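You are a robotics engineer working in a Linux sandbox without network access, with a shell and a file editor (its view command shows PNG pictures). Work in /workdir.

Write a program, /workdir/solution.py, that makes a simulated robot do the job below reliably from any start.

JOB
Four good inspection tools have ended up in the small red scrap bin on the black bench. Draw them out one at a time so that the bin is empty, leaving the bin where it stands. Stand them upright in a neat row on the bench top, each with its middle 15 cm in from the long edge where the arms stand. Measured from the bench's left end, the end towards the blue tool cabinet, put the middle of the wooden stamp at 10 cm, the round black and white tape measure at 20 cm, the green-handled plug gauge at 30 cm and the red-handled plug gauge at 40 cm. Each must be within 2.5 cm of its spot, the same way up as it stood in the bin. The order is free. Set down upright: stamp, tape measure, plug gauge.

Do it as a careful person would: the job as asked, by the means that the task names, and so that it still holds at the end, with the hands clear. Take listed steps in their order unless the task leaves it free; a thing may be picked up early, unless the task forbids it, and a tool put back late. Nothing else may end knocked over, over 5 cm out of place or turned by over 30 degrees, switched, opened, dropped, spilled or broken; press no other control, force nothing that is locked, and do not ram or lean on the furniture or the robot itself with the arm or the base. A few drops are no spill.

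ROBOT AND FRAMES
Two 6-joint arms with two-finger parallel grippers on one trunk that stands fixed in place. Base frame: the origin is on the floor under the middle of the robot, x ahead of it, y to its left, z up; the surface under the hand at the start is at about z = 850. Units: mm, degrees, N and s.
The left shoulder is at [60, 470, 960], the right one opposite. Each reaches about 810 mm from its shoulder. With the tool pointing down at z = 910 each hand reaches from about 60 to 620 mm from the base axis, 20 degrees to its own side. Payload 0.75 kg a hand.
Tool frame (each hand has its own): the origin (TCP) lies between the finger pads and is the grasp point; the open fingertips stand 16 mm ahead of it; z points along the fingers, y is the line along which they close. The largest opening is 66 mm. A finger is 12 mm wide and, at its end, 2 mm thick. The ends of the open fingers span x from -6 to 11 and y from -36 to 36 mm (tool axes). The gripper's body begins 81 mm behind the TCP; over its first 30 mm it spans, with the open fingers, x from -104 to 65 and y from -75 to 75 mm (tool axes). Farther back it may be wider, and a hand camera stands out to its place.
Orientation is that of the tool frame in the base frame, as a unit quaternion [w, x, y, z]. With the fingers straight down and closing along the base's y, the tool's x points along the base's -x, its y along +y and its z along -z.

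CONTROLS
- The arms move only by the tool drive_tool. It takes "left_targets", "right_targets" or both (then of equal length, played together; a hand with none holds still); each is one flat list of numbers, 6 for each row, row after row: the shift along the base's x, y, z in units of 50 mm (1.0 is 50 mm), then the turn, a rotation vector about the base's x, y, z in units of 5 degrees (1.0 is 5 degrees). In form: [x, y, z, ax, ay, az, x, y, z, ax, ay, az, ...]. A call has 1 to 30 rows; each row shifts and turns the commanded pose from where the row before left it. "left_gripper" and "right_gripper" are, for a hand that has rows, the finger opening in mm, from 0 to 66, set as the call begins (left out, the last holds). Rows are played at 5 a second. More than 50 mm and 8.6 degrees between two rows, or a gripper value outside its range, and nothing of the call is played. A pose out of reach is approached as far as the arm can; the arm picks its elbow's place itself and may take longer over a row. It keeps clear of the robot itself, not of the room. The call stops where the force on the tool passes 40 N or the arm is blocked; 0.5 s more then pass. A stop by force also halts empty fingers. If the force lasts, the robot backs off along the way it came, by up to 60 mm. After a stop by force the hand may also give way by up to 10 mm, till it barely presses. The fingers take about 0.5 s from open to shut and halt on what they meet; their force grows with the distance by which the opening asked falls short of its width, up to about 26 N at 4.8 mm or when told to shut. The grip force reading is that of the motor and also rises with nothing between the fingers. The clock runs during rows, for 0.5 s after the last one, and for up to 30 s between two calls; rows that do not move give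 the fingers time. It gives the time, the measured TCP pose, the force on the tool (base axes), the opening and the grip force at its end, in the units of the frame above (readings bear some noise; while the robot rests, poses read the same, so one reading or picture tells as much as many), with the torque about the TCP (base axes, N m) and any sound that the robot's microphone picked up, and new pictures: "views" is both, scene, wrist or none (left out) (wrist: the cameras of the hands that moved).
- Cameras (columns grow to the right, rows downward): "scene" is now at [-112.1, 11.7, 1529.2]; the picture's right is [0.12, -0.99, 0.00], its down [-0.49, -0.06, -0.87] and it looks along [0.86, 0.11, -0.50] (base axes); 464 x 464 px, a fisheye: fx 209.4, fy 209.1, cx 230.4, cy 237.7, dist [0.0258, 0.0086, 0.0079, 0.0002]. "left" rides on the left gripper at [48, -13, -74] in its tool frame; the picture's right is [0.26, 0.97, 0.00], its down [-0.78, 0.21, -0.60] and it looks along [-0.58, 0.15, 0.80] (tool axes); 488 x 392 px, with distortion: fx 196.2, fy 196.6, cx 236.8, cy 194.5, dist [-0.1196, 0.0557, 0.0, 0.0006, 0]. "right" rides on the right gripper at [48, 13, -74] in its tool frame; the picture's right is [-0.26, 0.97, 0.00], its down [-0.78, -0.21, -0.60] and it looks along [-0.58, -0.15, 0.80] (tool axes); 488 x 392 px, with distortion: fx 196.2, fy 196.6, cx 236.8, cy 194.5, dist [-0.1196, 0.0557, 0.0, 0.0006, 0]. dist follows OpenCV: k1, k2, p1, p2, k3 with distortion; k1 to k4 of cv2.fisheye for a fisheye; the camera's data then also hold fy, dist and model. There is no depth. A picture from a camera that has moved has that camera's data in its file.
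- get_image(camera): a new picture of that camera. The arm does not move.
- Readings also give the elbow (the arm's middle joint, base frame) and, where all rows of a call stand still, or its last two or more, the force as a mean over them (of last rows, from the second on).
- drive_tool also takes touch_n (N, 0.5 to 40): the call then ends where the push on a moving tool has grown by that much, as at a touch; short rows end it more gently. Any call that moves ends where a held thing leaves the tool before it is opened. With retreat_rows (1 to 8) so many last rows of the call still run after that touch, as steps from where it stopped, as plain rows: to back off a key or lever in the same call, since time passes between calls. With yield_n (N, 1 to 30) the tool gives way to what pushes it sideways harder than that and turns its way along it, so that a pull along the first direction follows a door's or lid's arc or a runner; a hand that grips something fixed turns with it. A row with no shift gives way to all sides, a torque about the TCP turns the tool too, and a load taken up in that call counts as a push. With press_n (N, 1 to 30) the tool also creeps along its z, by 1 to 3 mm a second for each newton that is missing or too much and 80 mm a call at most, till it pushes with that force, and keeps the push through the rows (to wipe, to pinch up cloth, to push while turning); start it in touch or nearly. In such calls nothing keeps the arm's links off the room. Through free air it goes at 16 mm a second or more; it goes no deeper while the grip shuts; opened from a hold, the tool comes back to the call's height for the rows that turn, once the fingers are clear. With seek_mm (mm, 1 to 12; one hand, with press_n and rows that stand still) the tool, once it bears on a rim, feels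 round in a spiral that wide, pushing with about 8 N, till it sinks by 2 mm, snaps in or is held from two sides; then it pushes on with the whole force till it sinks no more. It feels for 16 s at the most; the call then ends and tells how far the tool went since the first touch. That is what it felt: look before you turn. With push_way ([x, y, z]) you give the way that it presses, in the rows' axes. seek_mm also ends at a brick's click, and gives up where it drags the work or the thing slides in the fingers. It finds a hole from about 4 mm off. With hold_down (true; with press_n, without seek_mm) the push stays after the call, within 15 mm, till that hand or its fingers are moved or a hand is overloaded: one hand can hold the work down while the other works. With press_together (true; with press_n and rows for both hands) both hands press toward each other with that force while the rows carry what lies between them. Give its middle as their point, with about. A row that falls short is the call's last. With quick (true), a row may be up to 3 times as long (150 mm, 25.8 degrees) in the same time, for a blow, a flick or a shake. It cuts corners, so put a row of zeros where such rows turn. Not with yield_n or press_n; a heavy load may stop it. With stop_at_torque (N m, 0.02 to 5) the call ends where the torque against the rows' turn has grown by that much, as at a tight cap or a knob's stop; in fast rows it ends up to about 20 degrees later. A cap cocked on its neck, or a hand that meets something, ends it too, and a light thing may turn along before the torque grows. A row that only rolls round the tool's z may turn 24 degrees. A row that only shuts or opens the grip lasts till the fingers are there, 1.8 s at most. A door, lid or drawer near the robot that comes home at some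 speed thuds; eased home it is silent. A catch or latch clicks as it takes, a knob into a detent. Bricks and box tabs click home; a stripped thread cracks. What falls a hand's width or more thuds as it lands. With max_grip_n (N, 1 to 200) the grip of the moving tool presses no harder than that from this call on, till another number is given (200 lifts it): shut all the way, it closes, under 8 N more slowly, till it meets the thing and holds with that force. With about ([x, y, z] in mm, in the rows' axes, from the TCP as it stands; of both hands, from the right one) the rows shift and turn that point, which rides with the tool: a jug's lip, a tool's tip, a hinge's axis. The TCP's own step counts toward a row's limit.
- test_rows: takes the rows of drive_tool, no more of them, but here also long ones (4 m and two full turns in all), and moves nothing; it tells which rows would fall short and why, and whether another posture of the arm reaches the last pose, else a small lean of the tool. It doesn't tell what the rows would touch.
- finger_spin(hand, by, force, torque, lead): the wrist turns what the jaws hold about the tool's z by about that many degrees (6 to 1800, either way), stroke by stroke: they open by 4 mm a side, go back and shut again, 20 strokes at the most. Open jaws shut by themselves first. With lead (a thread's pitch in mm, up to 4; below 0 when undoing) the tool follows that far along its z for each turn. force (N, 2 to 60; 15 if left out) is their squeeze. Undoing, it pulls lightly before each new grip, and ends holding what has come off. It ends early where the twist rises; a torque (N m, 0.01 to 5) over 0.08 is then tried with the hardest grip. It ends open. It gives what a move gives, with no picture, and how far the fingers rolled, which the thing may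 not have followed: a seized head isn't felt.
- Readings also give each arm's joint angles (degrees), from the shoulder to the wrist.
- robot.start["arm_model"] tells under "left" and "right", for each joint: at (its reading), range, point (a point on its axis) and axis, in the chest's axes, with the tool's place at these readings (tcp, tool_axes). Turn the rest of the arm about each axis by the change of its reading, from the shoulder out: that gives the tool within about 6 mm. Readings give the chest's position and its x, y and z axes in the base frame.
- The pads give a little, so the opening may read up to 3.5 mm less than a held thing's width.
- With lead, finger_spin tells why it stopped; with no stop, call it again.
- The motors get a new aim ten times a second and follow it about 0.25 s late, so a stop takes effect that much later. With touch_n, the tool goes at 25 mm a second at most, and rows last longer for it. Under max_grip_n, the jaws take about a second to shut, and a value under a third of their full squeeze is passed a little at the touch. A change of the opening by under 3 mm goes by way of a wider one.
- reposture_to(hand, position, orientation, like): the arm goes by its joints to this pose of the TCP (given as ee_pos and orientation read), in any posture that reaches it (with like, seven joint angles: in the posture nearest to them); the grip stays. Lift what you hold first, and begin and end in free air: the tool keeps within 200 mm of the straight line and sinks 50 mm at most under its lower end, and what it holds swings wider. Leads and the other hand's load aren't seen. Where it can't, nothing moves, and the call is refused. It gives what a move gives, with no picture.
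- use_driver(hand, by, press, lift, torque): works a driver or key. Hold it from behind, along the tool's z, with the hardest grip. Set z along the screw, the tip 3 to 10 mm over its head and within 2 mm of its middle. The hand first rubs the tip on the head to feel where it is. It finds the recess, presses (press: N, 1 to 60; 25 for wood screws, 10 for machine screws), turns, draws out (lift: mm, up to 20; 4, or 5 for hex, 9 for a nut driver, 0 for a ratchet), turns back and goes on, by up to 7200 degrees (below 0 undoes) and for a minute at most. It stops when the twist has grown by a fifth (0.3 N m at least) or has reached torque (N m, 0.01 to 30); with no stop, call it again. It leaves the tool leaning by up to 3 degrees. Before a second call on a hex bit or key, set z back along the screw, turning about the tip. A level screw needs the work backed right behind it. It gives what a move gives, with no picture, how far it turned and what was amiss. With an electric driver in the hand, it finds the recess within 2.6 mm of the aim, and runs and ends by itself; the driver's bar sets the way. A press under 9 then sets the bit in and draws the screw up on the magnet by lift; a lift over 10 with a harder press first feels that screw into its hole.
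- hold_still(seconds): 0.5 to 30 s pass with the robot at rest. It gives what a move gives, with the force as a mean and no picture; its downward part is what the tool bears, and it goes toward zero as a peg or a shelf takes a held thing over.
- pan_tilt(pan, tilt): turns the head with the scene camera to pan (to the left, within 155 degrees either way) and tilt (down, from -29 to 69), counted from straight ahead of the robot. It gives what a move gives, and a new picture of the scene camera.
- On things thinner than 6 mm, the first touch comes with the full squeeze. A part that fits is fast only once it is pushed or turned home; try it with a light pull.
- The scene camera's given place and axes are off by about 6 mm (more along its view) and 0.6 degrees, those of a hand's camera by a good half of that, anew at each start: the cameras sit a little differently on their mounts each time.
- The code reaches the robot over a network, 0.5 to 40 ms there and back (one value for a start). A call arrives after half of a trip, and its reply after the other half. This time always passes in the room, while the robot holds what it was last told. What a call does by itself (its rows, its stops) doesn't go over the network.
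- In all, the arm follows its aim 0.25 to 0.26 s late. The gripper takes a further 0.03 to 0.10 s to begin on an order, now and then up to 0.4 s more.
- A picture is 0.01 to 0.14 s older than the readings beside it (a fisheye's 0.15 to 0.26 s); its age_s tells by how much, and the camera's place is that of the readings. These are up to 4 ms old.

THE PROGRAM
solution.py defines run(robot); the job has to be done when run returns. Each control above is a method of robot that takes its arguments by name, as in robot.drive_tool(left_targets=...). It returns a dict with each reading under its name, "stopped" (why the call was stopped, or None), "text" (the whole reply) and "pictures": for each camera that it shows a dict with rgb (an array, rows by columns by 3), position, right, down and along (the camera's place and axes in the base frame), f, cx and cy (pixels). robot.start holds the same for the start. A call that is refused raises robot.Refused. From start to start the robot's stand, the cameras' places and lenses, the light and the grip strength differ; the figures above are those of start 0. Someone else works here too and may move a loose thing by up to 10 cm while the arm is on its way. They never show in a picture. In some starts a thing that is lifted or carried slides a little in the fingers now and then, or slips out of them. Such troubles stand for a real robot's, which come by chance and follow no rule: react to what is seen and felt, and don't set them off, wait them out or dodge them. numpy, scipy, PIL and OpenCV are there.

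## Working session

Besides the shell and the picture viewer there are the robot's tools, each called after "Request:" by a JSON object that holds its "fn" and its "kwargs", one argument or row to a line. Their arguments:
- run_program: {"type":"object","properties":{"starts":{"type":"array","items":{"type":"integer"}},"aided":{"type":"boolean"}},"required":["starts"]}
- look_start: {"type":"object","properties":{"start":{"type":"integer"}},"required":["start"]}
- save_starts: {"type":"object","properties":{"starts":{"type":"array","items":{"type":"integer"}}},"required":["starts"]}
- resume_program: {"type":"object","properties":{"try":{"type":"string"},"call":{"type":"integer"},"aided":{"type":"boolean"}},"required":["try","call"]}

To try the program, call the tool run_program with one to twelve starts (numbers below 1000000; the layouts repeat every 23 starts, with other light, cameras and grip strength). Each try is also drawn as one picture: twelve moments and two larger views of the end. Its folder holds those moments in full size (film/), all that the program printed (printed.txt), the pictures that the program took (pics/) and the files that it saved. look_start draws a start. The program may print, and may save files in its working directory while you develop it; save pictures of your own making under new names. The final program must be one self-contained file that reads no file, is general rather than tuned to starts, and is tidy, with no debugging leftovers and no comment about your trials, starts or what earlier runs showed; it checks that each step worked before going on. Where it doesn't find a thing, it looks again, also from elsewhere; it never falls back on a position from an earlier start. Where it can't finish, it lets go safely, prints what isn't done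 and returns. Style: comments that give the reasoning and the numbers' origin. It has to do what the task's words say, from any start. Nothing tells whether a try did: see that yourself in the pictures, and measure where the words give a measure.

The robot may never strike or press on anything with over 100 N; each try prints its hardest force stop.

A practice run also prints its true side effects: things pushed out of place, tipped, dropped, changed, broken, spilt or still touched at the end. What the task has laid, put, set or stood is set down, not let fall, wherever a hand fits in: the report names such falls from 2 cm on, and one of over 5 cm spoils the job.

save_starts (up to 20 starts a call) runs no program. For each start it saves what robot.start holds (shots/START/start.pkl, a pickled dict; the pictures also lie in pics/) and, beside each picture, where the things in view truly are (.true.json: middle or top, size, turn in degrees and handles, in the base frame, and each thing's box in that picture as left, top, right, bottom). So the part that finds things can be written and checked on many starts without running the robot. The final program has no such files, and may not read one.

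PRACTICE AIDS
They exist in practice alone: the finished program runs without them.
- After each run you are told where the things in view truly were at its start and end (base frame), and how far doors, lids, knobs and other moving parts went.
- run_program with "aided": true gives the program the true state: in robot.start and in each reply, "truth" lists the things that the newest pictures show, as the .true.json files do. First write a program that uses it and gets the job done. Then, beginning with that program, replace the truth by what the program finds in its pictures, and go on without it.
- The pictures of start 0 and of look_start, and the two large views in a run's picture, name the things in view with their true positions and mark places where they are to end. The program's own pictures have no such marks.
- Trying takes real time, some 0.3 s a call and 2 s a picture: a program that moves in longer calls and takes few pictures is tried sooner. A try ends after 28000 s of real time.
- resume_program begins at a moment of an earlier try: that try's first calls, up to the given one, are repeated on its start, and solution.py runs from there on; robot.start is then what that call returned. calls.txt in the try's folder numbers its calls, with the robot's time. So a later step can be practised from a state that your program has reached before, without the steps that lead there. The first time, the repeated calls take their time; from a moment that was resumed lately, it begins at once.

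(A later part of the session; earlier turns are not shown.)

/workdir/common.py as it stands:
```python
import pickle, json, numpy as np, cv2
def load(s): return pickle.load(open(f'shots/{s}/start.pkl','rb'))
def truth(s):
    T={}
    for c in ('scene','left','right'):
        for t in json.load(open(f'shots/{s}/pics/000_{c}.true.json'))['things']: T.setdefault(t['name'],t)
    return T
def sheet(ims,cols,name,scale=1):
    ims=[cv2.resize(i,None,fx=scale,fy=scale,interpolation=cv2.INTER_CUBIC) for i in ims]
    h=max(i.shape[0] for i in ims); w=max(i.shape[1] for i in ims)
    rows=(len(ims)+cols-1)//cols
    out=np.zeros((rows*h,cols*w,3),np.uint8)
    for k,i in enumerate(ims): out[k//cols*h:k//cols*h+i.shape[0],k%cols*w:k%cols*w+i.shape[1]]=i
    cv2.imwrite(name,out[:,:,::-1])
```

View /workdir/runs/003_start0/film.png

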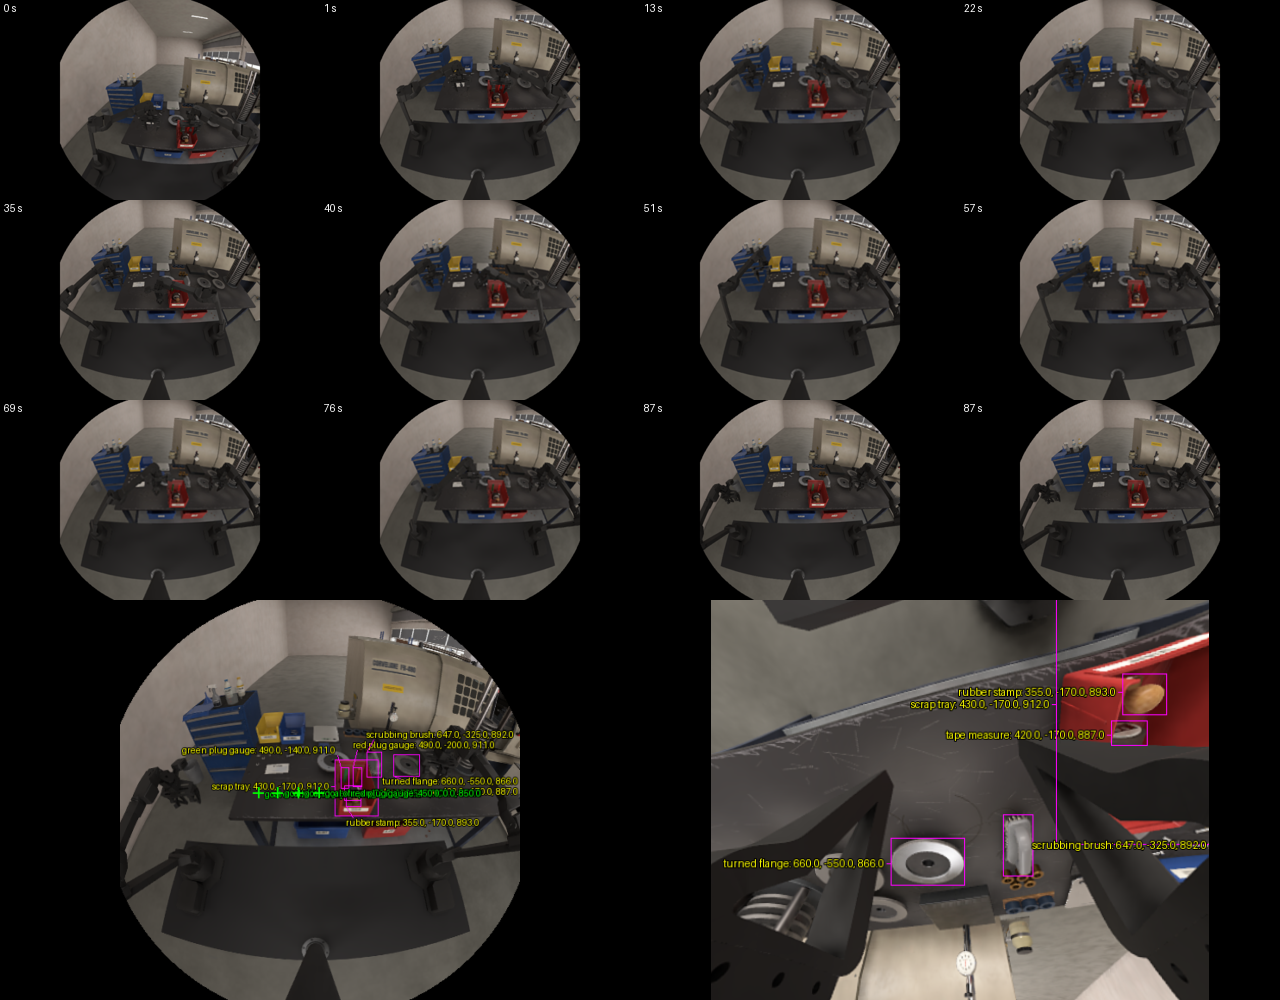

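```bash
cd /workdir; cat runs/003_start0/calls.txt | cut -c1-200 | head -5; python3 -c "
from common import *
L=pickle.load(open('runs/003_start0/log.pkl','rb'))
print(L[14][2]['text'][-700:]); print(L[36][2]['text'][:400]); print(L[36][2].keys())
print(L[3][2]['truth'][:2])
sheet([L[i][2]['pictures']['right']['rgb'] for i in (3,4,5,7,8,9,10,12,15,16,20,22)],4,'v/a.png')
sheet([L[i][2]['pictures']['scene']['rgb'][90:290,80:380] for i in (1,16,42)],2,'v/b.png',3)
"
```

```text
1 1.3 s pan_tilt
2 3.6 s drive_tool
3 5.2 s drive_tool
4 6.7 s drive_tool
5 8.5 s drive_tool
30.0, -3.9, 0.0, 90.6, 0.5, 93.7, 30.1]
left_elbow: [93.8, 450.0, 1263.0]
right_ee_pos: [350.5, -13.5, 1038.2]
right_orientation: [0.012, -0.002, 1.0, 0.001]
right_wrist_force: [-5.8, -9.4, -2.3]
right_wrist_torque: [0.32, -0.1, 0.11]
right_finger_gap: 66.1
right_grasp_force: 0.1
right_joint angles: [57.9, 49.8, 0.0, 14.5, -1.2, 114.8, 57.2]
right_elbow: [202.0, -243.1, 1107.9]
right hand out of reach, approached as far as the arm can: row 7 (row 7: the arm is stretched; short by 13.0 mm and 0.0 degrees)
right joints allow a turn about the tool's z of: [110.0, -230.0]
chest position: [0.2, 0.0, 960.0]
chest axes: [[1.0, 0.0, 0.0], [0.0, 1.0, 0.0], [0.0, 0.0, 1.0]]
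head pan, tilt: [0.0, 52.0]
time_s: 75.5
left_ee_pos: [346.1, 45.1, 1054.3]
left_orientation: [-0.079, -0.001, 0.997, 0.0]
left_wrist_force: [-6.5, 7.2, -3.4]
left_wrist_torque: [-0.25, -0.27, 0.06]
left_finger_gap: 66.1
left_grasp_force: 0.0
left_joint angles: [53.2, 47.4, 0.0, 16.4, 8.6, 121.3, 57.4]
left_elbow: [216.1, 260.9, 1119.2]
left hand out of reach, approached as far as the arm can: row 3 (row 3: the arm is stretc
dict_keys(['stopped', 'text', 'time_s', 'left_ee_pos', 'left_orientation', 'left_wrist_force', 'left_wrist_torque', 'left_finger_gap', 'left_grasp_force', 'left_joint angles', 'left_elbow', 'left hand out of reach, approached as far as the arm can', 'right_ee_pos', 'right_orientation', 'right_wrist_force', 'right_wrist_torque', 'right_finger_gap', 'right_grasp_force', 'right_joint angles', 'right_elbow', "left joints allow a turn about the tool's z of", 'chest position', 'chest axes', 'head pan, tilt', 'truth', 'pictures'])
[{'name': 'rubber stamp', 'centre': [355.0, -170.0, 893.0], 'size': [62.0, 32.0, 78.0], 'yaw': -90.0, 'tilt': 0, 'foot_top_z': [854.0, 932.0], 'handles': [[355.0, -170.0, 915.0]]}, {'name': 'bench front strip', 'top': [425.0, -450.0, 850.0], 'size': [1600.0, 240.0], 'yaw': -90.0}]
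```

View /workdir/v/a.png

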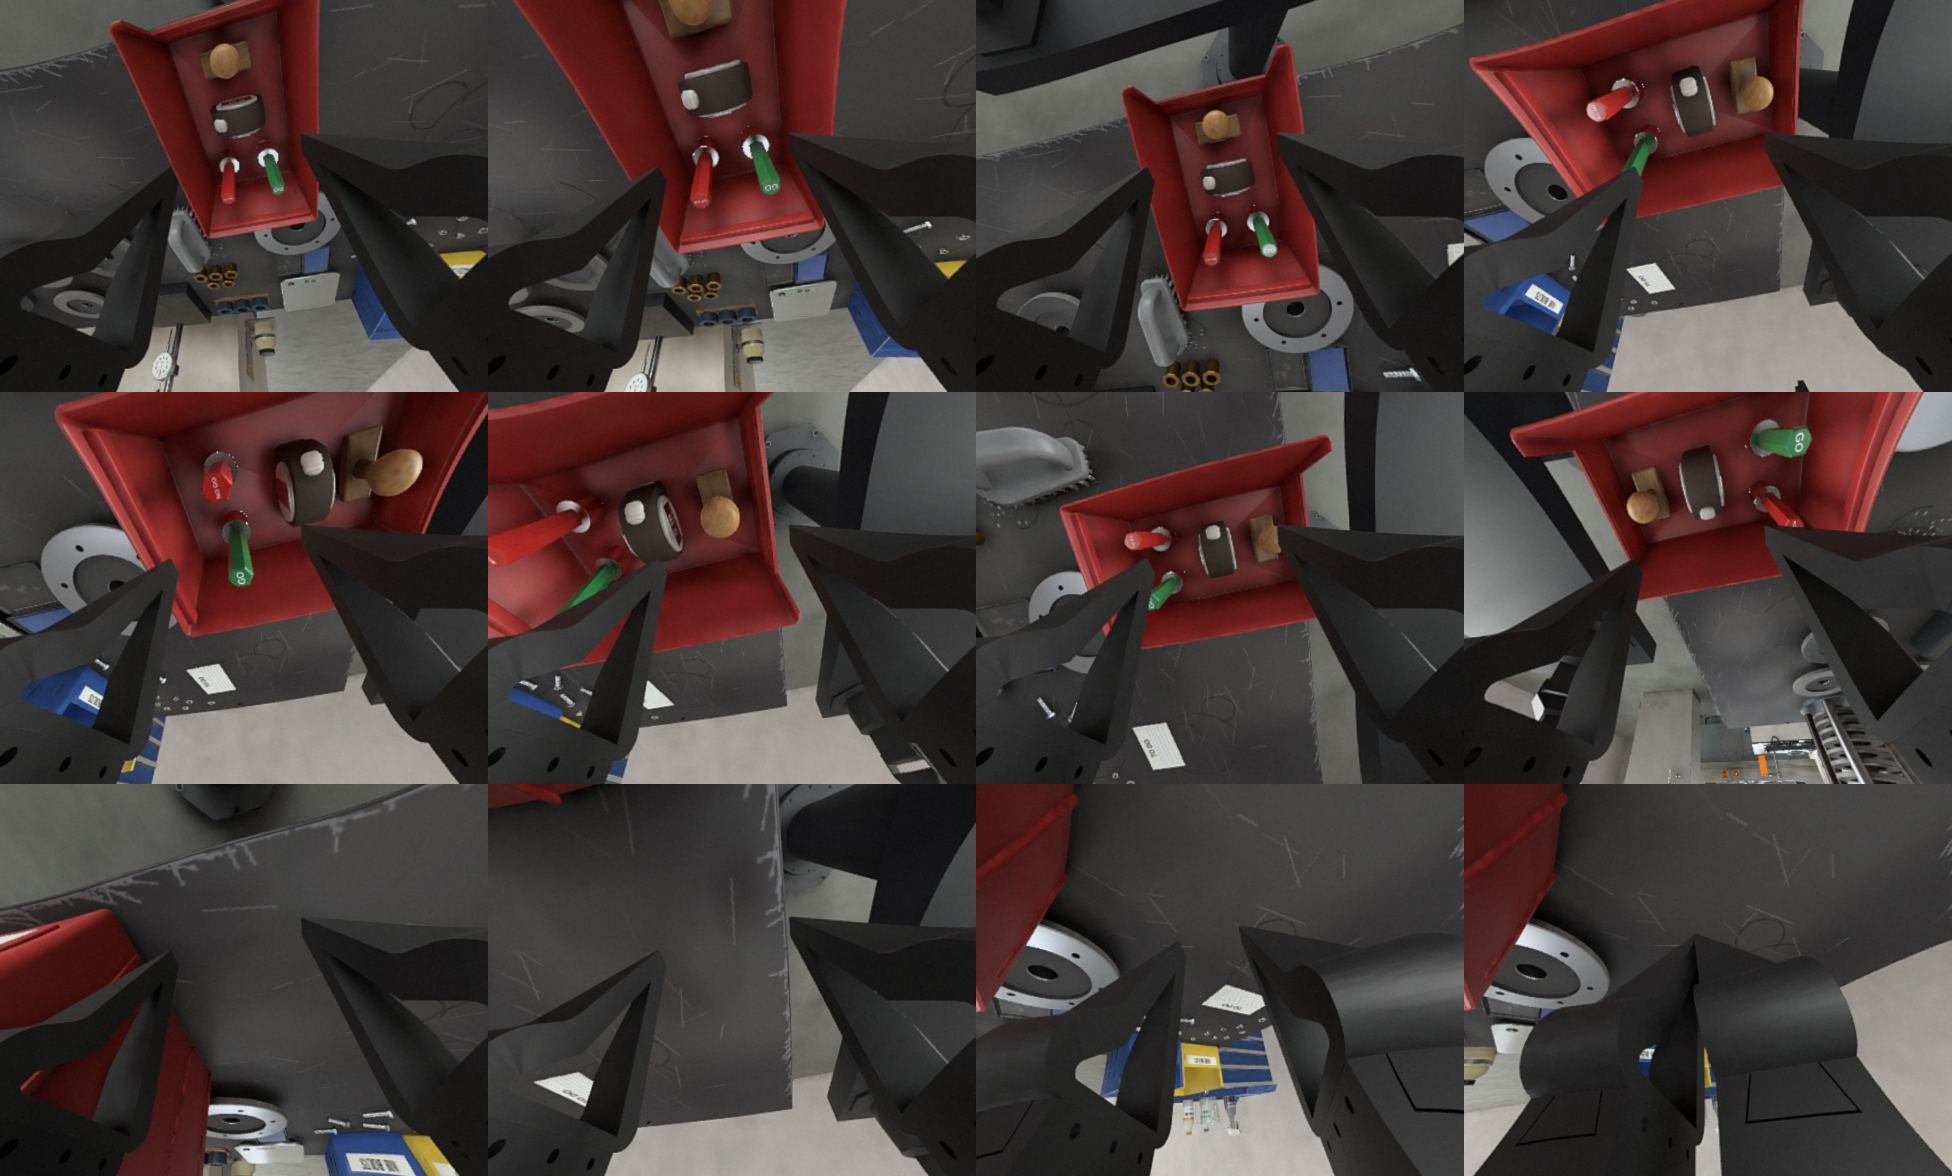

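View /workdir/v/b.png

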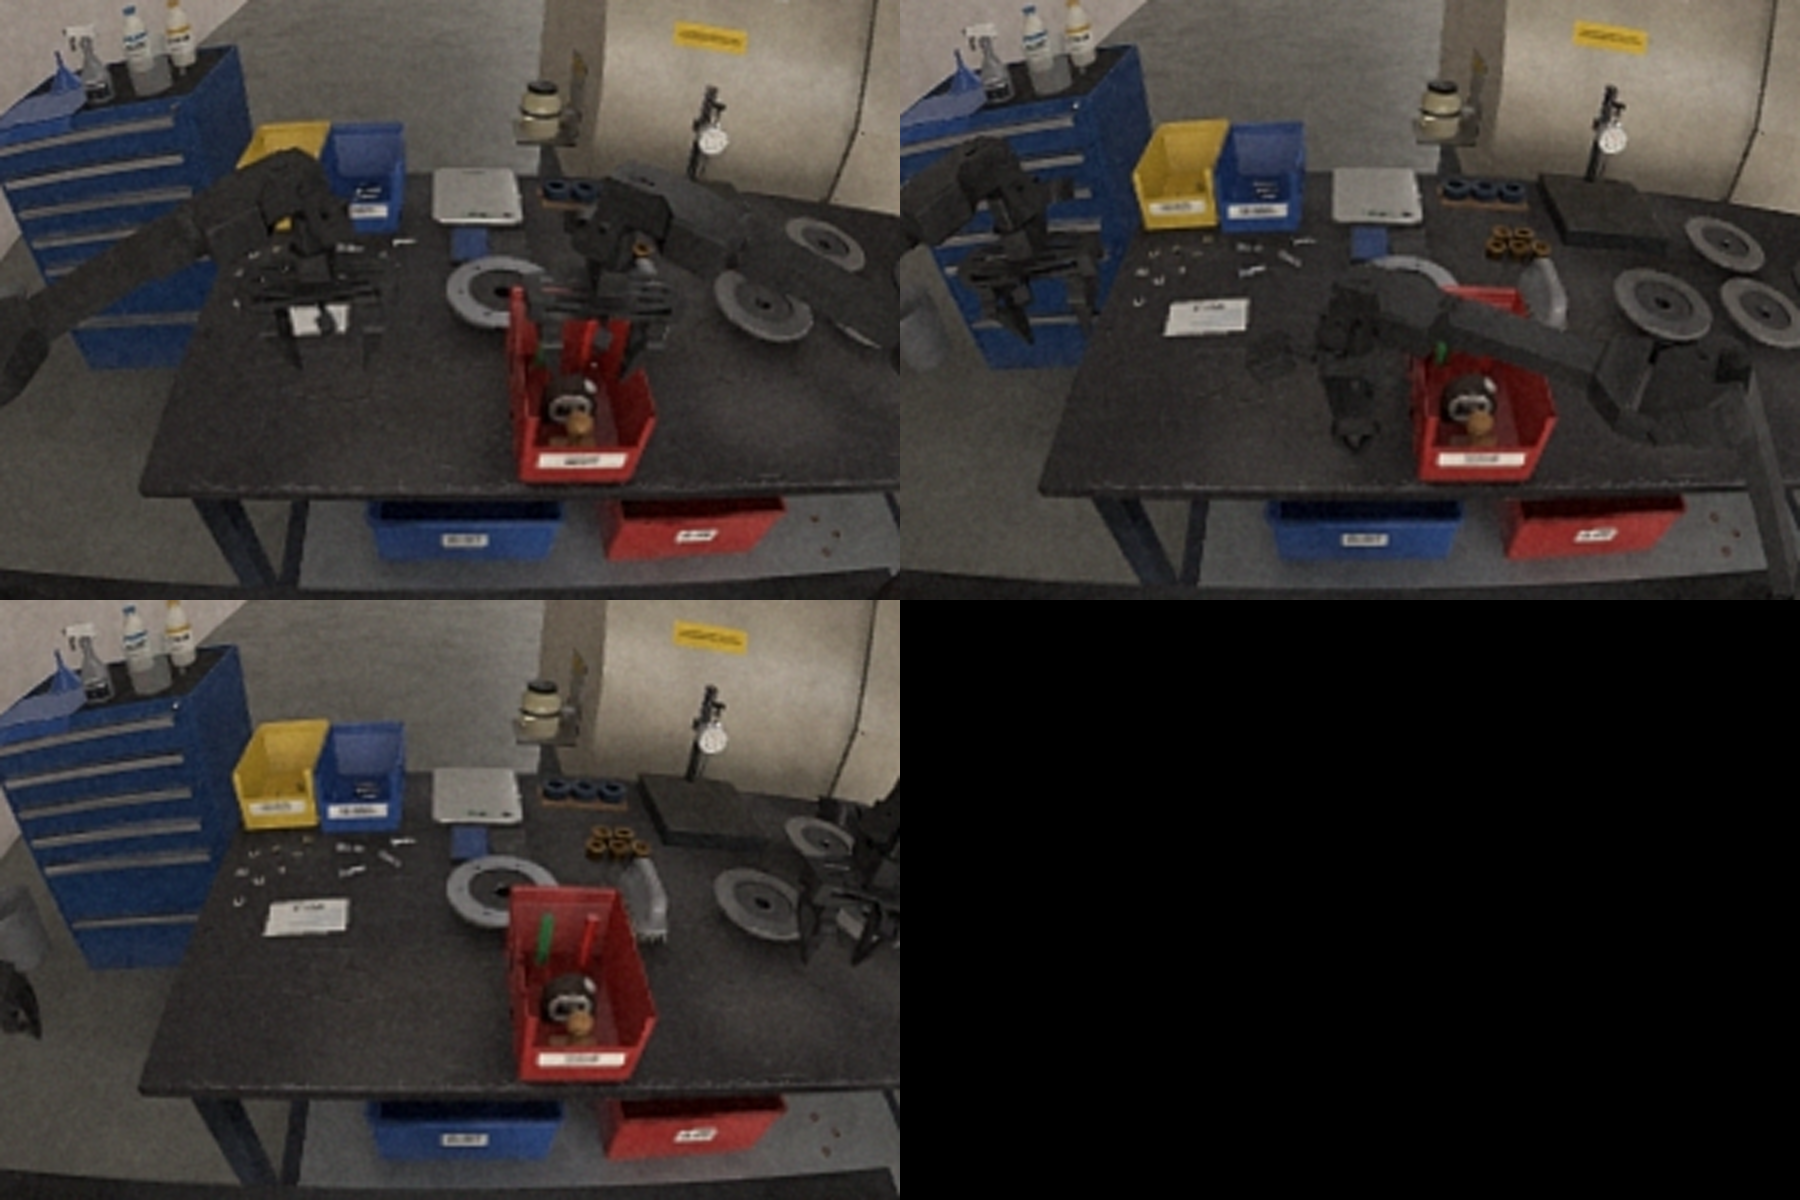

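```bash
cd /workdir; ls runs/003_start0/pics | grep -c true; cat >> common.py <<'E'
from scipy.spatial.transform import Rotation as Rot
from scipy.optimize import least_squares
np.set_printoptions(precision=2,suppress=True,linewidth=200)
def camR(p): 
    M=np.c_[p['right'],p['down'],p['along']]; u,_,v=np.linalg.svd(M); return u@v
def proj(p,X,R=None,t=None):
    R=camR(p) if R is None else R; t=p['position'] if t is None else t
    c=(np.asarray(X,float)-t)@R; d=p['dist']
    if p['model']=='fisheye':
        r=np.hypot(c[...,0],c[...,1])+1e-9; th=np.arctan2(r,c[...,2]); k=th*(1+d[0]*th**2+d[1]*th**4+d[2]*th**6+d[3]*th**8)/r
        x,y=c[...,0]*k,c[...,1]*k
    else:
        a,b=c[...,0]/c[...,2],c[...,1]/c[...,2]; r2=a*a+b*b; k=1+d[0]*r2+d[1]*r2*r2
        x=a*k+2*d[2]*a*b+d[3]*(r2+2*a*a); y=b*k+d[2]*(r2+2*b*b)+2*d[3]*a*b
    return np.stack([p['f']*x+p['cx'],p['fy']*y+p['cy']],-1)
def hpose(r,h):
    q=r[h+'_orientation']; return np.array(r[h+'_ee_pos'],float),Rot.from_quat(list(q[1:])+[q[0]]).as_matrix()
E
cat > t1.py <<'E'
from common import *
import itertools
for h in ('right','left'):
  for s in range(20):
    d=load(s);p=d['pictures'][h]
    th=[t for t in json.load(open(f'shots/{s}/pics/000_{h}.true.json'))['things'] if 'box' in t and t['name'] not in('scrap tray',)]
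    def res(x):
        R=Rot.from_rotvec(np.radians(x[3:])).as_matrix()@camR(p); t0=p['position']+x[:3]; o=[]
        for t in th:
            b=np.array(t['box'])
            if b[0]<2 or b[1]<2 or b[2]>484 or b[3]>388: continue
            C=np.array(list(itertools.product((-.5,.5),repeat=3)))*t['size']@Rot.from_euler('z',t['yaw'],degrees=True).as_matrix().T+t['centre']
            u=proj(p,C,R,t0); o+=list(np.r_[u.min(0),u.max(0)]-b)
        return np.r_[o,x/100]
    f=least_squares(res,np.zeros(6),loss='soft_l1')
    x=f.x; tcp=np.array(d[h+'_ee_pos']); dt=p['position']+x[:3]+Rot.from_rotvec(np.radians(x[3:])).apply(tcp-p['position'])-tcp
    print(h,s,len(th),x,'tcp',dt,np.std(f.fun).round(2),np.std(res(np.zeros(6))).round(1))
E
python3 t1.py
```

```text
0
right 0 7 [-15.47 -13.35  13.77   1.1   -0.65   4.68] tcp [-13.67  -7.92  14.1 ] 8.85 9.3
right 1 10 [ 9.53  3.21 20.03 -0.57  3.65 -4.53] tcp [ 3.41 -1.17 17.28] 10.19 13.0
right 2 8 [-15.82  20.82  34.69   2.14   1.49  -4.67] tcp [-18.95  19.96  32.98] 7.7 10.0
right 3 6 [-15.23  11.78  14.71  -1.9   -3.74   3.  ] tcp [-9.8  11.98 18.4 ] 14.28 16.4
right 4 12 [10.92  4.54 31.25 -0.4   2.8   0.11] tcp [ 7.23  4.1  29.14] 15.0 16.3
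right 5 6 [-27.5   -1.44  20.37   1.87  -3.2    6.71] tcp [-22.31   6.77  22.84] 7.52 11.6
right 6 6 [-21.79   1.61  15.79   0.25   0.2    1.64] tcp [-21.68   3.28  15.57] 8.83 10.2
right 7 7 [ 0.42 -4.05 22.71  0.3   2.89  2.66] tcp [-2.87 -1.54 20.37] 10.42 12.6
right 8 6 [-27.29 -12.68  15.45  -0.89  -2.1    1.29] tcp [-24.31 -12.71  17.47] 7.39 10.4
right 9 5 [-22.94 -15.22  23.51   0.04  -2.44   3.84] tcp [-18.95 -11.87  25.6 ] 7.04 9.1
right 10 10 [-3.46 11.76 31.83 -0.04  1.71  0.07] tcp [-5.68 11.76 30.41] 10.27 13.7
right 11 5 [-22.35  -4.23   6.86   1.21  -1.95   4.63] tcp [-18.97   1.48   8.39] 6.61 7.8
right 12 7 [-17.29 -14.82  31.89   1.41   1.49  -0.02] tcp [-19.25 -12.98  30.33] 11.55 14.6
right 13 7 [ -6.99 -10.9   27.07   0.18   1.41   1.29] tcp [-8.58 -9.59 25.85] 10.59 11.8
right 14 7 [-17.47   7.47  14.45  -4.31  -3.2    5.55] tcp [-11.97   6.78  18.33] 7.62 12.9
right 15 6 [-20.29 -31.82  17.6    0.34  -5.87   7.17] tcp [-11.57 -24.67  23.04] 8.78 16.1
right 16 7 [-18.94 -17.95  39.2    2.12   3.4    6.62] tcp [-22.32  -9.85  36.13] 9.28 22.8
right 17 7 [-12.96  20.55  23.68  -0.2    0.81  -2.12] tcp [-14.52  18.57  23.07] 7.46 9.7
right 18 7 [-18.92 -11.02  28.14   5.06   1.85   1.45] tcp [-21.11  -3.09  25.7 ] 11.28 22.1
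right 19 6 [-19.96  -0.23  20.91   2.89  -0.55   1.76] tcp [-18.95   5.05  20.89] 8.92 10.3
left 0 5 [ -84.79   84.92 -176.54   -1.74  -21.77  -11.71] tcp [ -59.09   70.3  -153.18] 7.72 14.4
left 1 7 [-27.29  37.55  65.94  -0.41  -1.02  -6.23] tcp [-24.81  31.71  66.72] 18.01 26.1
left 2 6 [ -5.96  51.89 129.13  -7.84   9.12   0.52] tcp [-18.57  41.49 121.2 ] 16.12 21.6
left 3 5 [ 15.03 161.91 -20.41 -12.36   0.61 -15.  ] tcp [ 13.88 133.06 -20.63] 19.72 24.5
left 4 6 [173.05  55.51 149.43  -9.14  31.1    4.4 ] tcp [126.63  44.03 134.24] 20.67 25.1
left 5 6 [-14.31  68.82 -16.57  -4.76  -3.19  -8.15] tcp [ -9.3   55.47 -14.28] 6.44 9.9
left 6 4 [ 132.96  286.82 -243.42  -39.16   -0.99  -18.88] tcp [ 127.65  222.49 -229.04] 15.31 23.5
left 7 7 [ 19.58 -56.88 123.13   3.84   9.05   3.68] tcp [  6.27 -49.03 117.7 ] 19.6 22.8
left 8 5 [122.91 100.48 108.05 -10.61  17.71  -6.6 ] tcp [98.22 81.28 96.21] 18.07 39.0
left 9 2 [ -62.22   60.16 -115.31   -1.74  -16.85  -10.46] tcp [-41.36  47.24 -97.97] 6.93 14.1
left 10 6 [-6.39 52.33 28.37 -5.12  2.53 -2.85] tcp [-9.29 43.23 25.49] 14.52 17.1
left 11 5 [ 61.46 162.96  35.2  -15.13   6.23 -13.14] tcp [ 52.71 132.56  30.87] 18.76 32.8
left 12 5 [ 32.15 158.41  57.75 -11.48   5.24  -8.88] tcp [ 25.6  136.02  53.01] 15.68 21.0
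left 13 7 [-13.03  46.36  12.34  -7.1   -0.04  -2.81] tcp [-12.61  34.75  11.46] 22.74 25.3
left 14 5 [-19.18  48.45  51.13  -6.08   1.78  -1.31] tcp [-21.32  39.32  48.68] 20.4 22.3
left 15 6 [ 37.18 184.19 232.07 -20.13  20.07  -8.51] tcp [  8.19 150.51 221.19] 10.62 21.4
left 16 6 [ -7.54  83.42 -10.88  -7.14  -1.11  -8.31] tcp [ -5.34  66.97 -10.59] 10.68 13.6
left 17 6 [-21.26  56.74  14.57  -6.38  -0.44  -3.54] tcp [-20.22  45.41  14.11] 11.77 14.3
left 18 4 [-26.07  72.75  48.43  -9.82   2.86  -1.3 ] tcp [-29.74  58.56  44.95] 16.2 21.3
left 19 5 [-29.37  58.08 -21.47  -6.57  -6.34  -3.85] tcp [-20.91  46.28 -16.47] 14.07 17.1
```

```bash
cd /workdir; cat > head.py <<'E'
import numpy as np, pickle
from scipy.spatial.transform import Rotation as Rot
DOWN=np.diag([-1.,1,-1])
def ori(yaw,lean=0,roll=0):
    return Rot.from_euler('z',yaw,degrees=True).as_matrix()@Rot.from_euler('yx',[lean,roll],degrees=True).as_matrix()@DOWN
def pose(r,h):
    q=r[h+'_orientation']; return np.array(r[h+'_ee_pos'],float),Rot.from_quat(list(q[1:])+[q[0]]).as_matrix()
def run(robot):
    log=[('start',None,robot.start)]
    cmd={h:pose(robot.start,h) for h in('left','right')}
    def rep(h,r,tag=''):
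        p,R=cmd[h]; pm,Rm=pose(r,h)
        print(len(log),tag,h[0],p.round(1),'err',(pm-p).round(1),np.degrees(Rot.from_matrix(Rm@R.T).as_rotvec()).round(1),r[h+'_wrist_force'],r[h+'_finger_gap'],r['stopped'] or '',r['time_s'],[v for k,v in r.items() if 'reach' in k or 'sound' in k] or '')
        log.append((h,(p,R),r)); return r
    def go(h,p,R,views='none',step=30,rest=2,**kw):
        p=np.array(p,float); p0,R0=cmd[h]
        d=p-p0; w=np.degrees(Rot.from_matrix(R@R0.T).as_rotvec())
        n=int(max(1,np.ceil(np.linalg.norm(d)/step),np.ceil(np.linalg.norm(w)/8)))
        rows=list(np.r_[d/50/n,w/5/n])*n+[0]*6*rest
        r=robot.drive_tool(**{h+'_targets':[float(x) for x in rows]},views=views,**kw)
        cmd[h]=(p,R)
        return rep(h,r)
    def hold(h,t=0.5): return rep(h,robot.hold_still(seconds=t),'hold')
    try: body(robot,go,hold,log,cmd)
    finally: pickle.dump(log,open('log.pkl','wb'))
E
cat head.py - > solution.py <<'E'
def body(robot,go,hold,log,cmd):
    go('left',[300,400,1080],ori(0))
    h='right'
    go(h,[490,-140,1020],ori(90),rest=0)
    for i in range(6): hold(h)
    hold(h,3);hold(h,3)
    go(h,[340,-20,1020],ori(90),rest=0)
    for i in range(3): go(h,[340,-20,1020],ori(90),rest=0)
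    go(h,[340,-20,940],ori(90),step=8,rest=0)
    for i in range(4): hold(h)
    hold(h,3)
    for z in range(936,899,-4): go(h,[340,-20,z],ori(90),rest=0)
    for z in range(904,925,4): go(h,[340,-20,z],ori(90),rest=0)
    for x in (342,344,346,348,346,344,342,340): go(h,[x,-20,924],ori(90),rest=0)
    go(h,[340,-20,980],ori(90),step=8,rest=0)
    go(h,[340,-20,920],ori(90),step=3,rest=0)
    for tn in (3,3,5,8):
        r=go(h,cmd[h][0]-[0,0,30],ori(90),step=3,rest=0,touch_n=tn); print(r['right_ee_pos'])
        if r['right_ee_pos'][2]<872: break
    print(r['text'])
    hold(h)
    go(h,cmd[h][0]+[0,0,60],ori(90),step=10)
E
```

```text
(no output)
```

Request:
{"fn": "run_program", "kwargs": {
  "starts": [0],
  "aided": true
}}

```text
start 0: the program ran to its end; ended at 66 s after 52 calls; force stops 0; side effects: none; picture: runs/004_start0/film.png
truly, at the start (base frame, mm): rubber stamp middle [355.0, -170.0, 893.0], turned -90.0 degrees; bench front strip top [425.0, -450.0, 850.0], turned -90.0 degrees; tape measure middle [420.0, -170.0, 887.0], turned -90.0 degrees; green plug gauge middle [490.0, -140.0, 911.0], turned -90.0 degrees; red plug gauge middle [490.0, -200.0, 911.0], turned -90.0 degrees; scrap tray middle [430.0, -170.0, 912.0], turned -90.0 degrees; job card middle [630.0, 210.0, 851.0], turned -87.0 degrees; drilled flange middle [660.0, -100.0, 866.0], turned -145.0 degrees; scrubbing brush middle [647.0, -325.0, 892.0], turned 0.0 degrees
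truly, at the end (base frame, mm): rubber stamp middle [355.0, -170.0, 893.0], turned -90.0 degrees; bench front strip top [425.0, -450.0, 850.0], turned -90.0 degrees; tape measure middle [420.0, -170.0, 887.0], turned -90.0 degrees; green plug gauge middle [490.0, -140.0, 911.0], turned -90.0 degrees; red plug gauge middle [490.0, -200.0, 911.0], turned -90.0 degrees; scrap tray middle [430.0, -170.0, 912.0], turned -90.0 degrees; drilled flange middle [660.0, -100.0, 866.0], turned -145.0 degrees; job card middle [630.0, 210.0, 851.0], turned -87.0 degrees; scrubbing brush middle [647.0, -325.0, 892.0], turned 0.0 degrees
4 -7.8] [-0.7  1.7  0.2] [10.9, 15.9, 3.6] 66.1  51.0 
45  r [340. -20. 980.] err [ -0.2  -2.8 -15.9] [-1.5  2.2  0.3] [-5.0, -8.9, -9.4] 66.1  53.0 
46  r [340. -20. 920.] err [ 0.2 -1.7 -4.5] [-0.5  1.6  0.2] [9.3, 12.6, 4.3] 66.1  57.5 
47  r [340. -20. 890.] err [-0.9 -2.8  8.4] [-0.2  1.4  0.2] [-4.5, -6.8, -2.9] 66.1 stopped in row 10 (right hand): the force on the tool changed by as much as was asked; the commanded pose now lies on the row's line, as far along as the tool got 60.0 
[339.1, -22.8, 898.4]
48  r [340. -20. 860.] err [-1.5 -4.1 38.5] [-0.5  1.6  0.1] [0.0, -0.9, 0.2] 66.1 stopped in row 3 (right hand): the force on the tool changed by as much as was asked; the commanded pose now lies on the row's line, as far along as the tool got 61.0 
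[338.5, -24.1, 898.5]
49  r [340. -20. 830.] err [-1.1 -3.4 68.2] [-0.2  1.4  0.2] [4.3, 5.3, 0.0] 66.1 stopped in row 2 (right hand): the force on the tool changed by as much as was asked; the commanded pose now lies on the row's line, as far along as the tool got 62.0 
[338.9, -23.4, 898.2]
50  r [340. -20. 800.] err [-1.7 -4.  97. ] [-0.5  1.5  0.2] [-6.6, -11.1, -3.4] 66.1 stopped in row 4 (right hand): the force on the tool changed by as much as was asked; the commanded pose now lies on the row's line, as far along as the tool got 63.2 
[338.3, -24.0, 897.0]
time_s: 63.2
left_ee_pos: [298.4, 400.9, 1083.9]
left_orientation: [-0.002, -0.001, 1.0, -0.006]
left_wrist_force: [3.3, -0.9, 4.6]
left_wrist_torque: [0.14, 0.36, 0.05]
left_finger_gap: 66.1
left_grasp_force: 0.0
left_joint angles: [15.5, -20.8, 0.0, 106.6, 0.8, 94.3, 15.6]
left_elbow: [10.9, 483.9, 1261.9]
right_ee_pos: [338.3, -24.0, 897.0]
right_orientation: [0.012, 0.708, -0.706, -0.006]
right_wrist_force: [-6.6, -11.1, -3.4]
right_wrist_torque: [0.39, -0.13, -0.02]
right_finger_gap: 66.1
right_grasp_force: 0.1
right_joint angles: [57.7, 39.2, 0.0, 62.0, 1.0, 80.0, -32.7]
right_elbow: [186.0, -271.1, 1155.0]
right joints allow a turn about the tool's z of: [200.0, -140.0]
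chest position: [0.2, 0.0, 960.0]
chest axes: [[1.0, 0.0, 0.0], [0.0, 1.0, 0.0], [0.0, 0.0, 1.0]]
head pan, tilt: [7.0, 29.7]
stopped in row 4 (right hand): the force on the tool changed by as much as was asked; the commanded pose now lies on the row's line, as far along as the tool got
51 hold r [340. -20. 800.] err [-1.7 -3.8 97.2] [-0.5  1.5  0.2] [-6.7, -10.9, -3.8] 66.1  64.2 
52  r [340. -20. 860.] err [-1.9 -3.3 83.3] [-1.7  2.3  0.3] [-2.6, -5.7, -9.4] 66.1  66.4
```

```bash
cd /workdir; head -46 runs/004_start0/printed.txt | cut -c1-130
```

```text
1  l [ 300.  400. 1080.] err [ 2.  -0.2  3.5] [-0.6  0.2  0. ] [10.3, -5.0, 4.4] 66.1  3.0 
2  r [ 490. -140. 1020.] err [-3.  -1.1  0.8] [ 0.2  1.5 -0.4] [-23.2, -18.4, -10.3] 66.1  5.9 
3 hold r [ 490. -140. 1020.] err [-2.8 -1.   1.1] [ 0.4  1.4 -0.3] [-23.2, -16.4, -8.6] 66.1  6.9 
4 hold r [ 490. -140. 1020.] err [-2.5 -0.8  0.8] [ 0.4  1.4 -0.3] [-23.1, -17.5, -10.2] 66.1  7.9 
5 hold r [ 490. -140. 1020.] err [-2.4 -0.8  0.8] [ 0.4  1.4 -0.3] [-21.8, -16.3, -9.2] 66.1  9.0 
6 hold r [ 490. -140. 1020.] err [-2.3 -0.8  0.8] [ 0.6  1.4 -0.3] [-19.9, -14.9, -8.0] 66.1  10.0 
7 hold r [ 490. -140. 1020.] err [-2.2 -0.8  0.9] [ 0.5  1.3 -0.3] [-18.2, -13.5, -7.1] 66.1  11.0 
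8 hold r [ 490. -140. 1020.] err [-2.1 -0.8  0.9] [ 0.5  1.3 -0.3] [-16.6, -13.4, -6.2] 66.1  12.0 
9 hold r [ 490. -140. 1020.] err [-1.9 -0.8  0.9] [ 0.5  1.3 -0.3] [-13.8, -9.1, -4.8] 66.1  15.6 
10 hold r [ 490. -140. 1020.] err [-1.7 -0.8  0.6] [ 0.5  1.3 -0.3] [-10.5, -6.7, -3.2] 66.1  19.1 
11  r [ 340.  -20. 1020.] err [ 2.8 -0.9 -7. ] [-0.8  1.8  0.2] [-11.7, -18.4, -11.2] 66.1  21.0 
12  r [ 340.  -20. 1020.] err [ 2.6 -0.7 -6.5] [-0.6  1.8  0.2] [-11.0, -18.3, -11.0] 66.1  21.8 
13  r [ 340.  -20. 1020.] err [ 2.4 -0.6 -6.3] [-0.6  1.8  0.2] [-9.9, -16.8, -9.1] 66.1  22.5 
14  r [ 340.  -20. 1020.] err [ 2.4 -0.5 -6.1] [-0.6  1.8  0.2] [-9.8, -17.3, -9.9] 66.1  23.2 
15  r [340. -20. 940.] err [ -0.2  -2.4 -13.8] [-1.4  2.2  0. ] [14.6, 22.1, 2.8] 66.1  25.8 
16 hold r [340. -20. 940.] err [ -0.3  -2.4 -13.9] [-1.4  2.2  0. ] [13.5, 21.2, 2.6] 66.1  26.8 
17 hold r [340. -20. 940.] err [ -0.3  -2.5 -13.9] [-1.4  2.2  0. ] [12.6, 20.3, 2.2] 66.1  27.8 
18 hold r [340. -20. 940.] err [ -0.4  -2.6 -13.9] [-1.4  2.2  0. ] [11.9, 18.2, 1.6] 66.1  28.8 
19 hold r [340. -20. 940.] err [ -0.5  -2.6 -13.8] [-1.4  2.2  0. ] [11.8, 17.3, 2.5] 66.1  29.9 
20 hold r [340. -20. 940.] err [ -0.6  -2.6 -13.6] [-1.3  2.1  0. ] [13.8, 19.6, 3.4] 66.1  33.4 
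21  r [340. -20. 936.] err [ -0.4  -2.4 -11.5] [-1.1  2.   0. ] [13.3, 21.2, 3.8] 66.1  34.1 
22  r [340. -20. 932.] err [ -0.6  -2.4 -10.1] [-1.1  2.   0. ] [11.9, 19.9, 3.7] 66.1  34.9 
23  r [340. -20. 928.] err [ -0.9  -3.1 -10.4] [-1.1  2.   0. ] [13.3, 19.5, 2.1] 66.1  35.6 
24  r [340. -20. 924.] err [-0.4 -2.2 -7.9] [-0.8  1.8  0. ] [10.7, 17.8, 4.2] 66.1  36.3 
25  r [340. -20. 920.] err [-0.4 -2.5 -6.8] [-0.8  1.8  0. ] [9.2, 16.3, 3.3] 66.1  37.1 
26  r [340. -20. 916.] err [ 0.  -1.6 -4.3] [-0.5  1.6  0. ] [8.8, 13.9, 4.5] 66.1  37.8 
27  r [340. -20. 912.] err [-0.5 -2.5 -5.1] [-0.6  1.7  0. ] [7.7, 12.4, 3.7] 66.1  38.5 
28  r [340. -20. 908.] err [-0.5 -2.4 -3.6] [-0.4  1.5  0. ] [7.4, 11.9, 3.3] 66.1  39.3 
29  r [340. -20. 904.] err [-1.1 -3.3 -4.5] [-0.5  1.6  0. ] [8.8, 14.0, 3.6] 66.1  40.0 
30  r [340. -20. 900.] err [-0.3 -2.3 -0.4] [-0.2  1.4  0. ] [5.6, 8.3, 5.3] 66.1  40.7 
31  r [340. -20. 904.] err [-1.1 -3.2 -5.6] [-0.4  1.5  0. ] [-0.3, -0.6, -0.6] 66.1  41.5 
32  r [340. -20. 908.] err [-1.8 -4.4 -9.1] [-0.8  1.8  0. ] [-8.1, -13.8, -6.0] 66.1  42.2 
33  r [340. -20. 912.] err [ -1.9  -5.1 -11.5] [-1.   1.9  0. ] [-8.1, -12.3, -7.3] 66.1  42.9 
34  r [340. -20. 916.] err [ -1.5  -4.1 -10.6] [-1.   1.9  0. ] [-7.9, -13.2, -7.4] 66.1  43.7 
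35  r [340. -20. 920.] err [ -1.6  -4.3 -13. ] [-1.1  2.   0. ] [-7.1, -11.7, -5.9] 66.1  44.4 
36  r [340. -20. 924.] err [ -1.5  -4.4 -13.2] [-1.2  2.   0. ] [-6.8, -10.9, -7.2] 66.1  45.1 
37  r [342. -20. 924.] err [ -2.9  -3.3 -10.6] [-1.1  1.9  0. ] [-7.9, -12.6, -6.3] 66.1  45.9 
38  r [344. -20. 924.] err [-2.3 -2.  -6. ] [-0.5  1.6  0. ] [-11.2, -17.8, -5.1] 66.1  46.6 
39  r [346. -20. 924.] err [-3.1 -2.7 -5.8] [-0.5  1.6  0. ] [-9.8, -14.0, -5.6] 66.1  47.4 
40  r [348. -20. 924.] err [-2.8 -2.4 -2.6] [-0.3  1.5  0. ] [-14.1, -19.2, -4.7] 66.1  48.1 
41  r [346. -20. 924.] err [-0.7 -2.4 -2.5] [-0.3  1.5  0. ] [-1.9, -2.8, 0.4] 66.1  48.8 
42  r [344. -20. 924.] err [ 0.4 -2.3 -3.8] [-0.3  1.5  0.2] [7.7, 12.2, 5.6] 66.1  49.5 
43  r [342. -20. 924.] err [ 0.5 -2.6 -5.7] [-0.6  1.7  0.2] [10.5, 14.8, 5.4] 66.1  50.3 
44  r [340. -20. 924.] err [ 0.2 -2.4 -7.8] [-0.7  1.7  0.2] [10.9, 15.9, 3.6] 66.1  51.0 
45  r [340. -20. 980.] err [ -0.2  -2.8 -15.9] [-1.5  2.2  0.3] [-5.0, -8.9, -9.4] 66.1  53.0 
46  r [340. -20. 920.] err [ 0.2 -1.7 -4.5] [-0.5  1.6  0.2] [9.3, 12.6, 4.3] 66.1  57.5 
```

```bash
cd /workdir; cat head.py - > solution.py <<'E'
def body(robot,go,hold,log,cmd):
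    e=[t for t in robot.start['truth'] if t['name']=='scrap tray'][0]['centre'][0]-430
    go('left',[250,480,1100],ori(0))
    go('right',[300,-420,1100],ori(0))
    log.append(('head',None,robot.pan_tilt(pan=0,tilt=52)))
    for p,y,l in [([380,-320,1100],0,10),([380,-250,1100],0,10),([400,-170,1080],0,15),([400,-170,1060],0,0),([440,-170,1020],0,0),([440,-170,1060],0,-20),([490,-140,1020],30,-20),([490,-200,1020],30,-20),([420,-170,1060],30,0),([420,-170,1060],60,0),([420,-170,1060],90,0),([420,-170,1010],90,0),([355,-170,1010],90,0),([420,-170,1060],90,20),([420,-170,1080],90,-20),([420,-170,1060],130,0),([420,-170,1060],-40,0),([420,-170,1060],-90,0),([380,-100,1060],0,0),([360,0,1050],40,-15),([360,0,940],40,-15),([350,0,940],90,0),([350,0,1000],90,-10),([450,0,1020],50,-22)]:
        go('right',np.add(p,[e,0,0]),ori(y,l),views='wrist')
    go('right',[400+e,-50,1080],ori(30,-20))
    go('right',[300,-420,1100],ori(0))
    for p,y,l in [([380,350,1100],0,20),([400,250,1100],0,20),([400,250,1080],0,0),([450,300,1000],0,0),([450,300,940],0,0),([450,200,1020],40,0),([450,200,1050],0,0),([450,200,1050],-30,-20),([450,200,1050],-45,0),([450,200,1050],-90,0),([450,200,940],-90,0),([400,200,1080],-90,20),([400,200,1080],-130,0),([450,100,980],-60,-15),([360,50,1060],-60,-10),([350,0,1010],-90,-10),([350,0,940],-90,0),([360,0,960],-40,-15),([360,0,1030],-40,-15),([360,50,1020],0,0),([360,150,1080],0,10)]:
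        go('left',np.add(p,[e,0,0]),ori(y,l),views='wrist')
E
```

```text
(no output)
```

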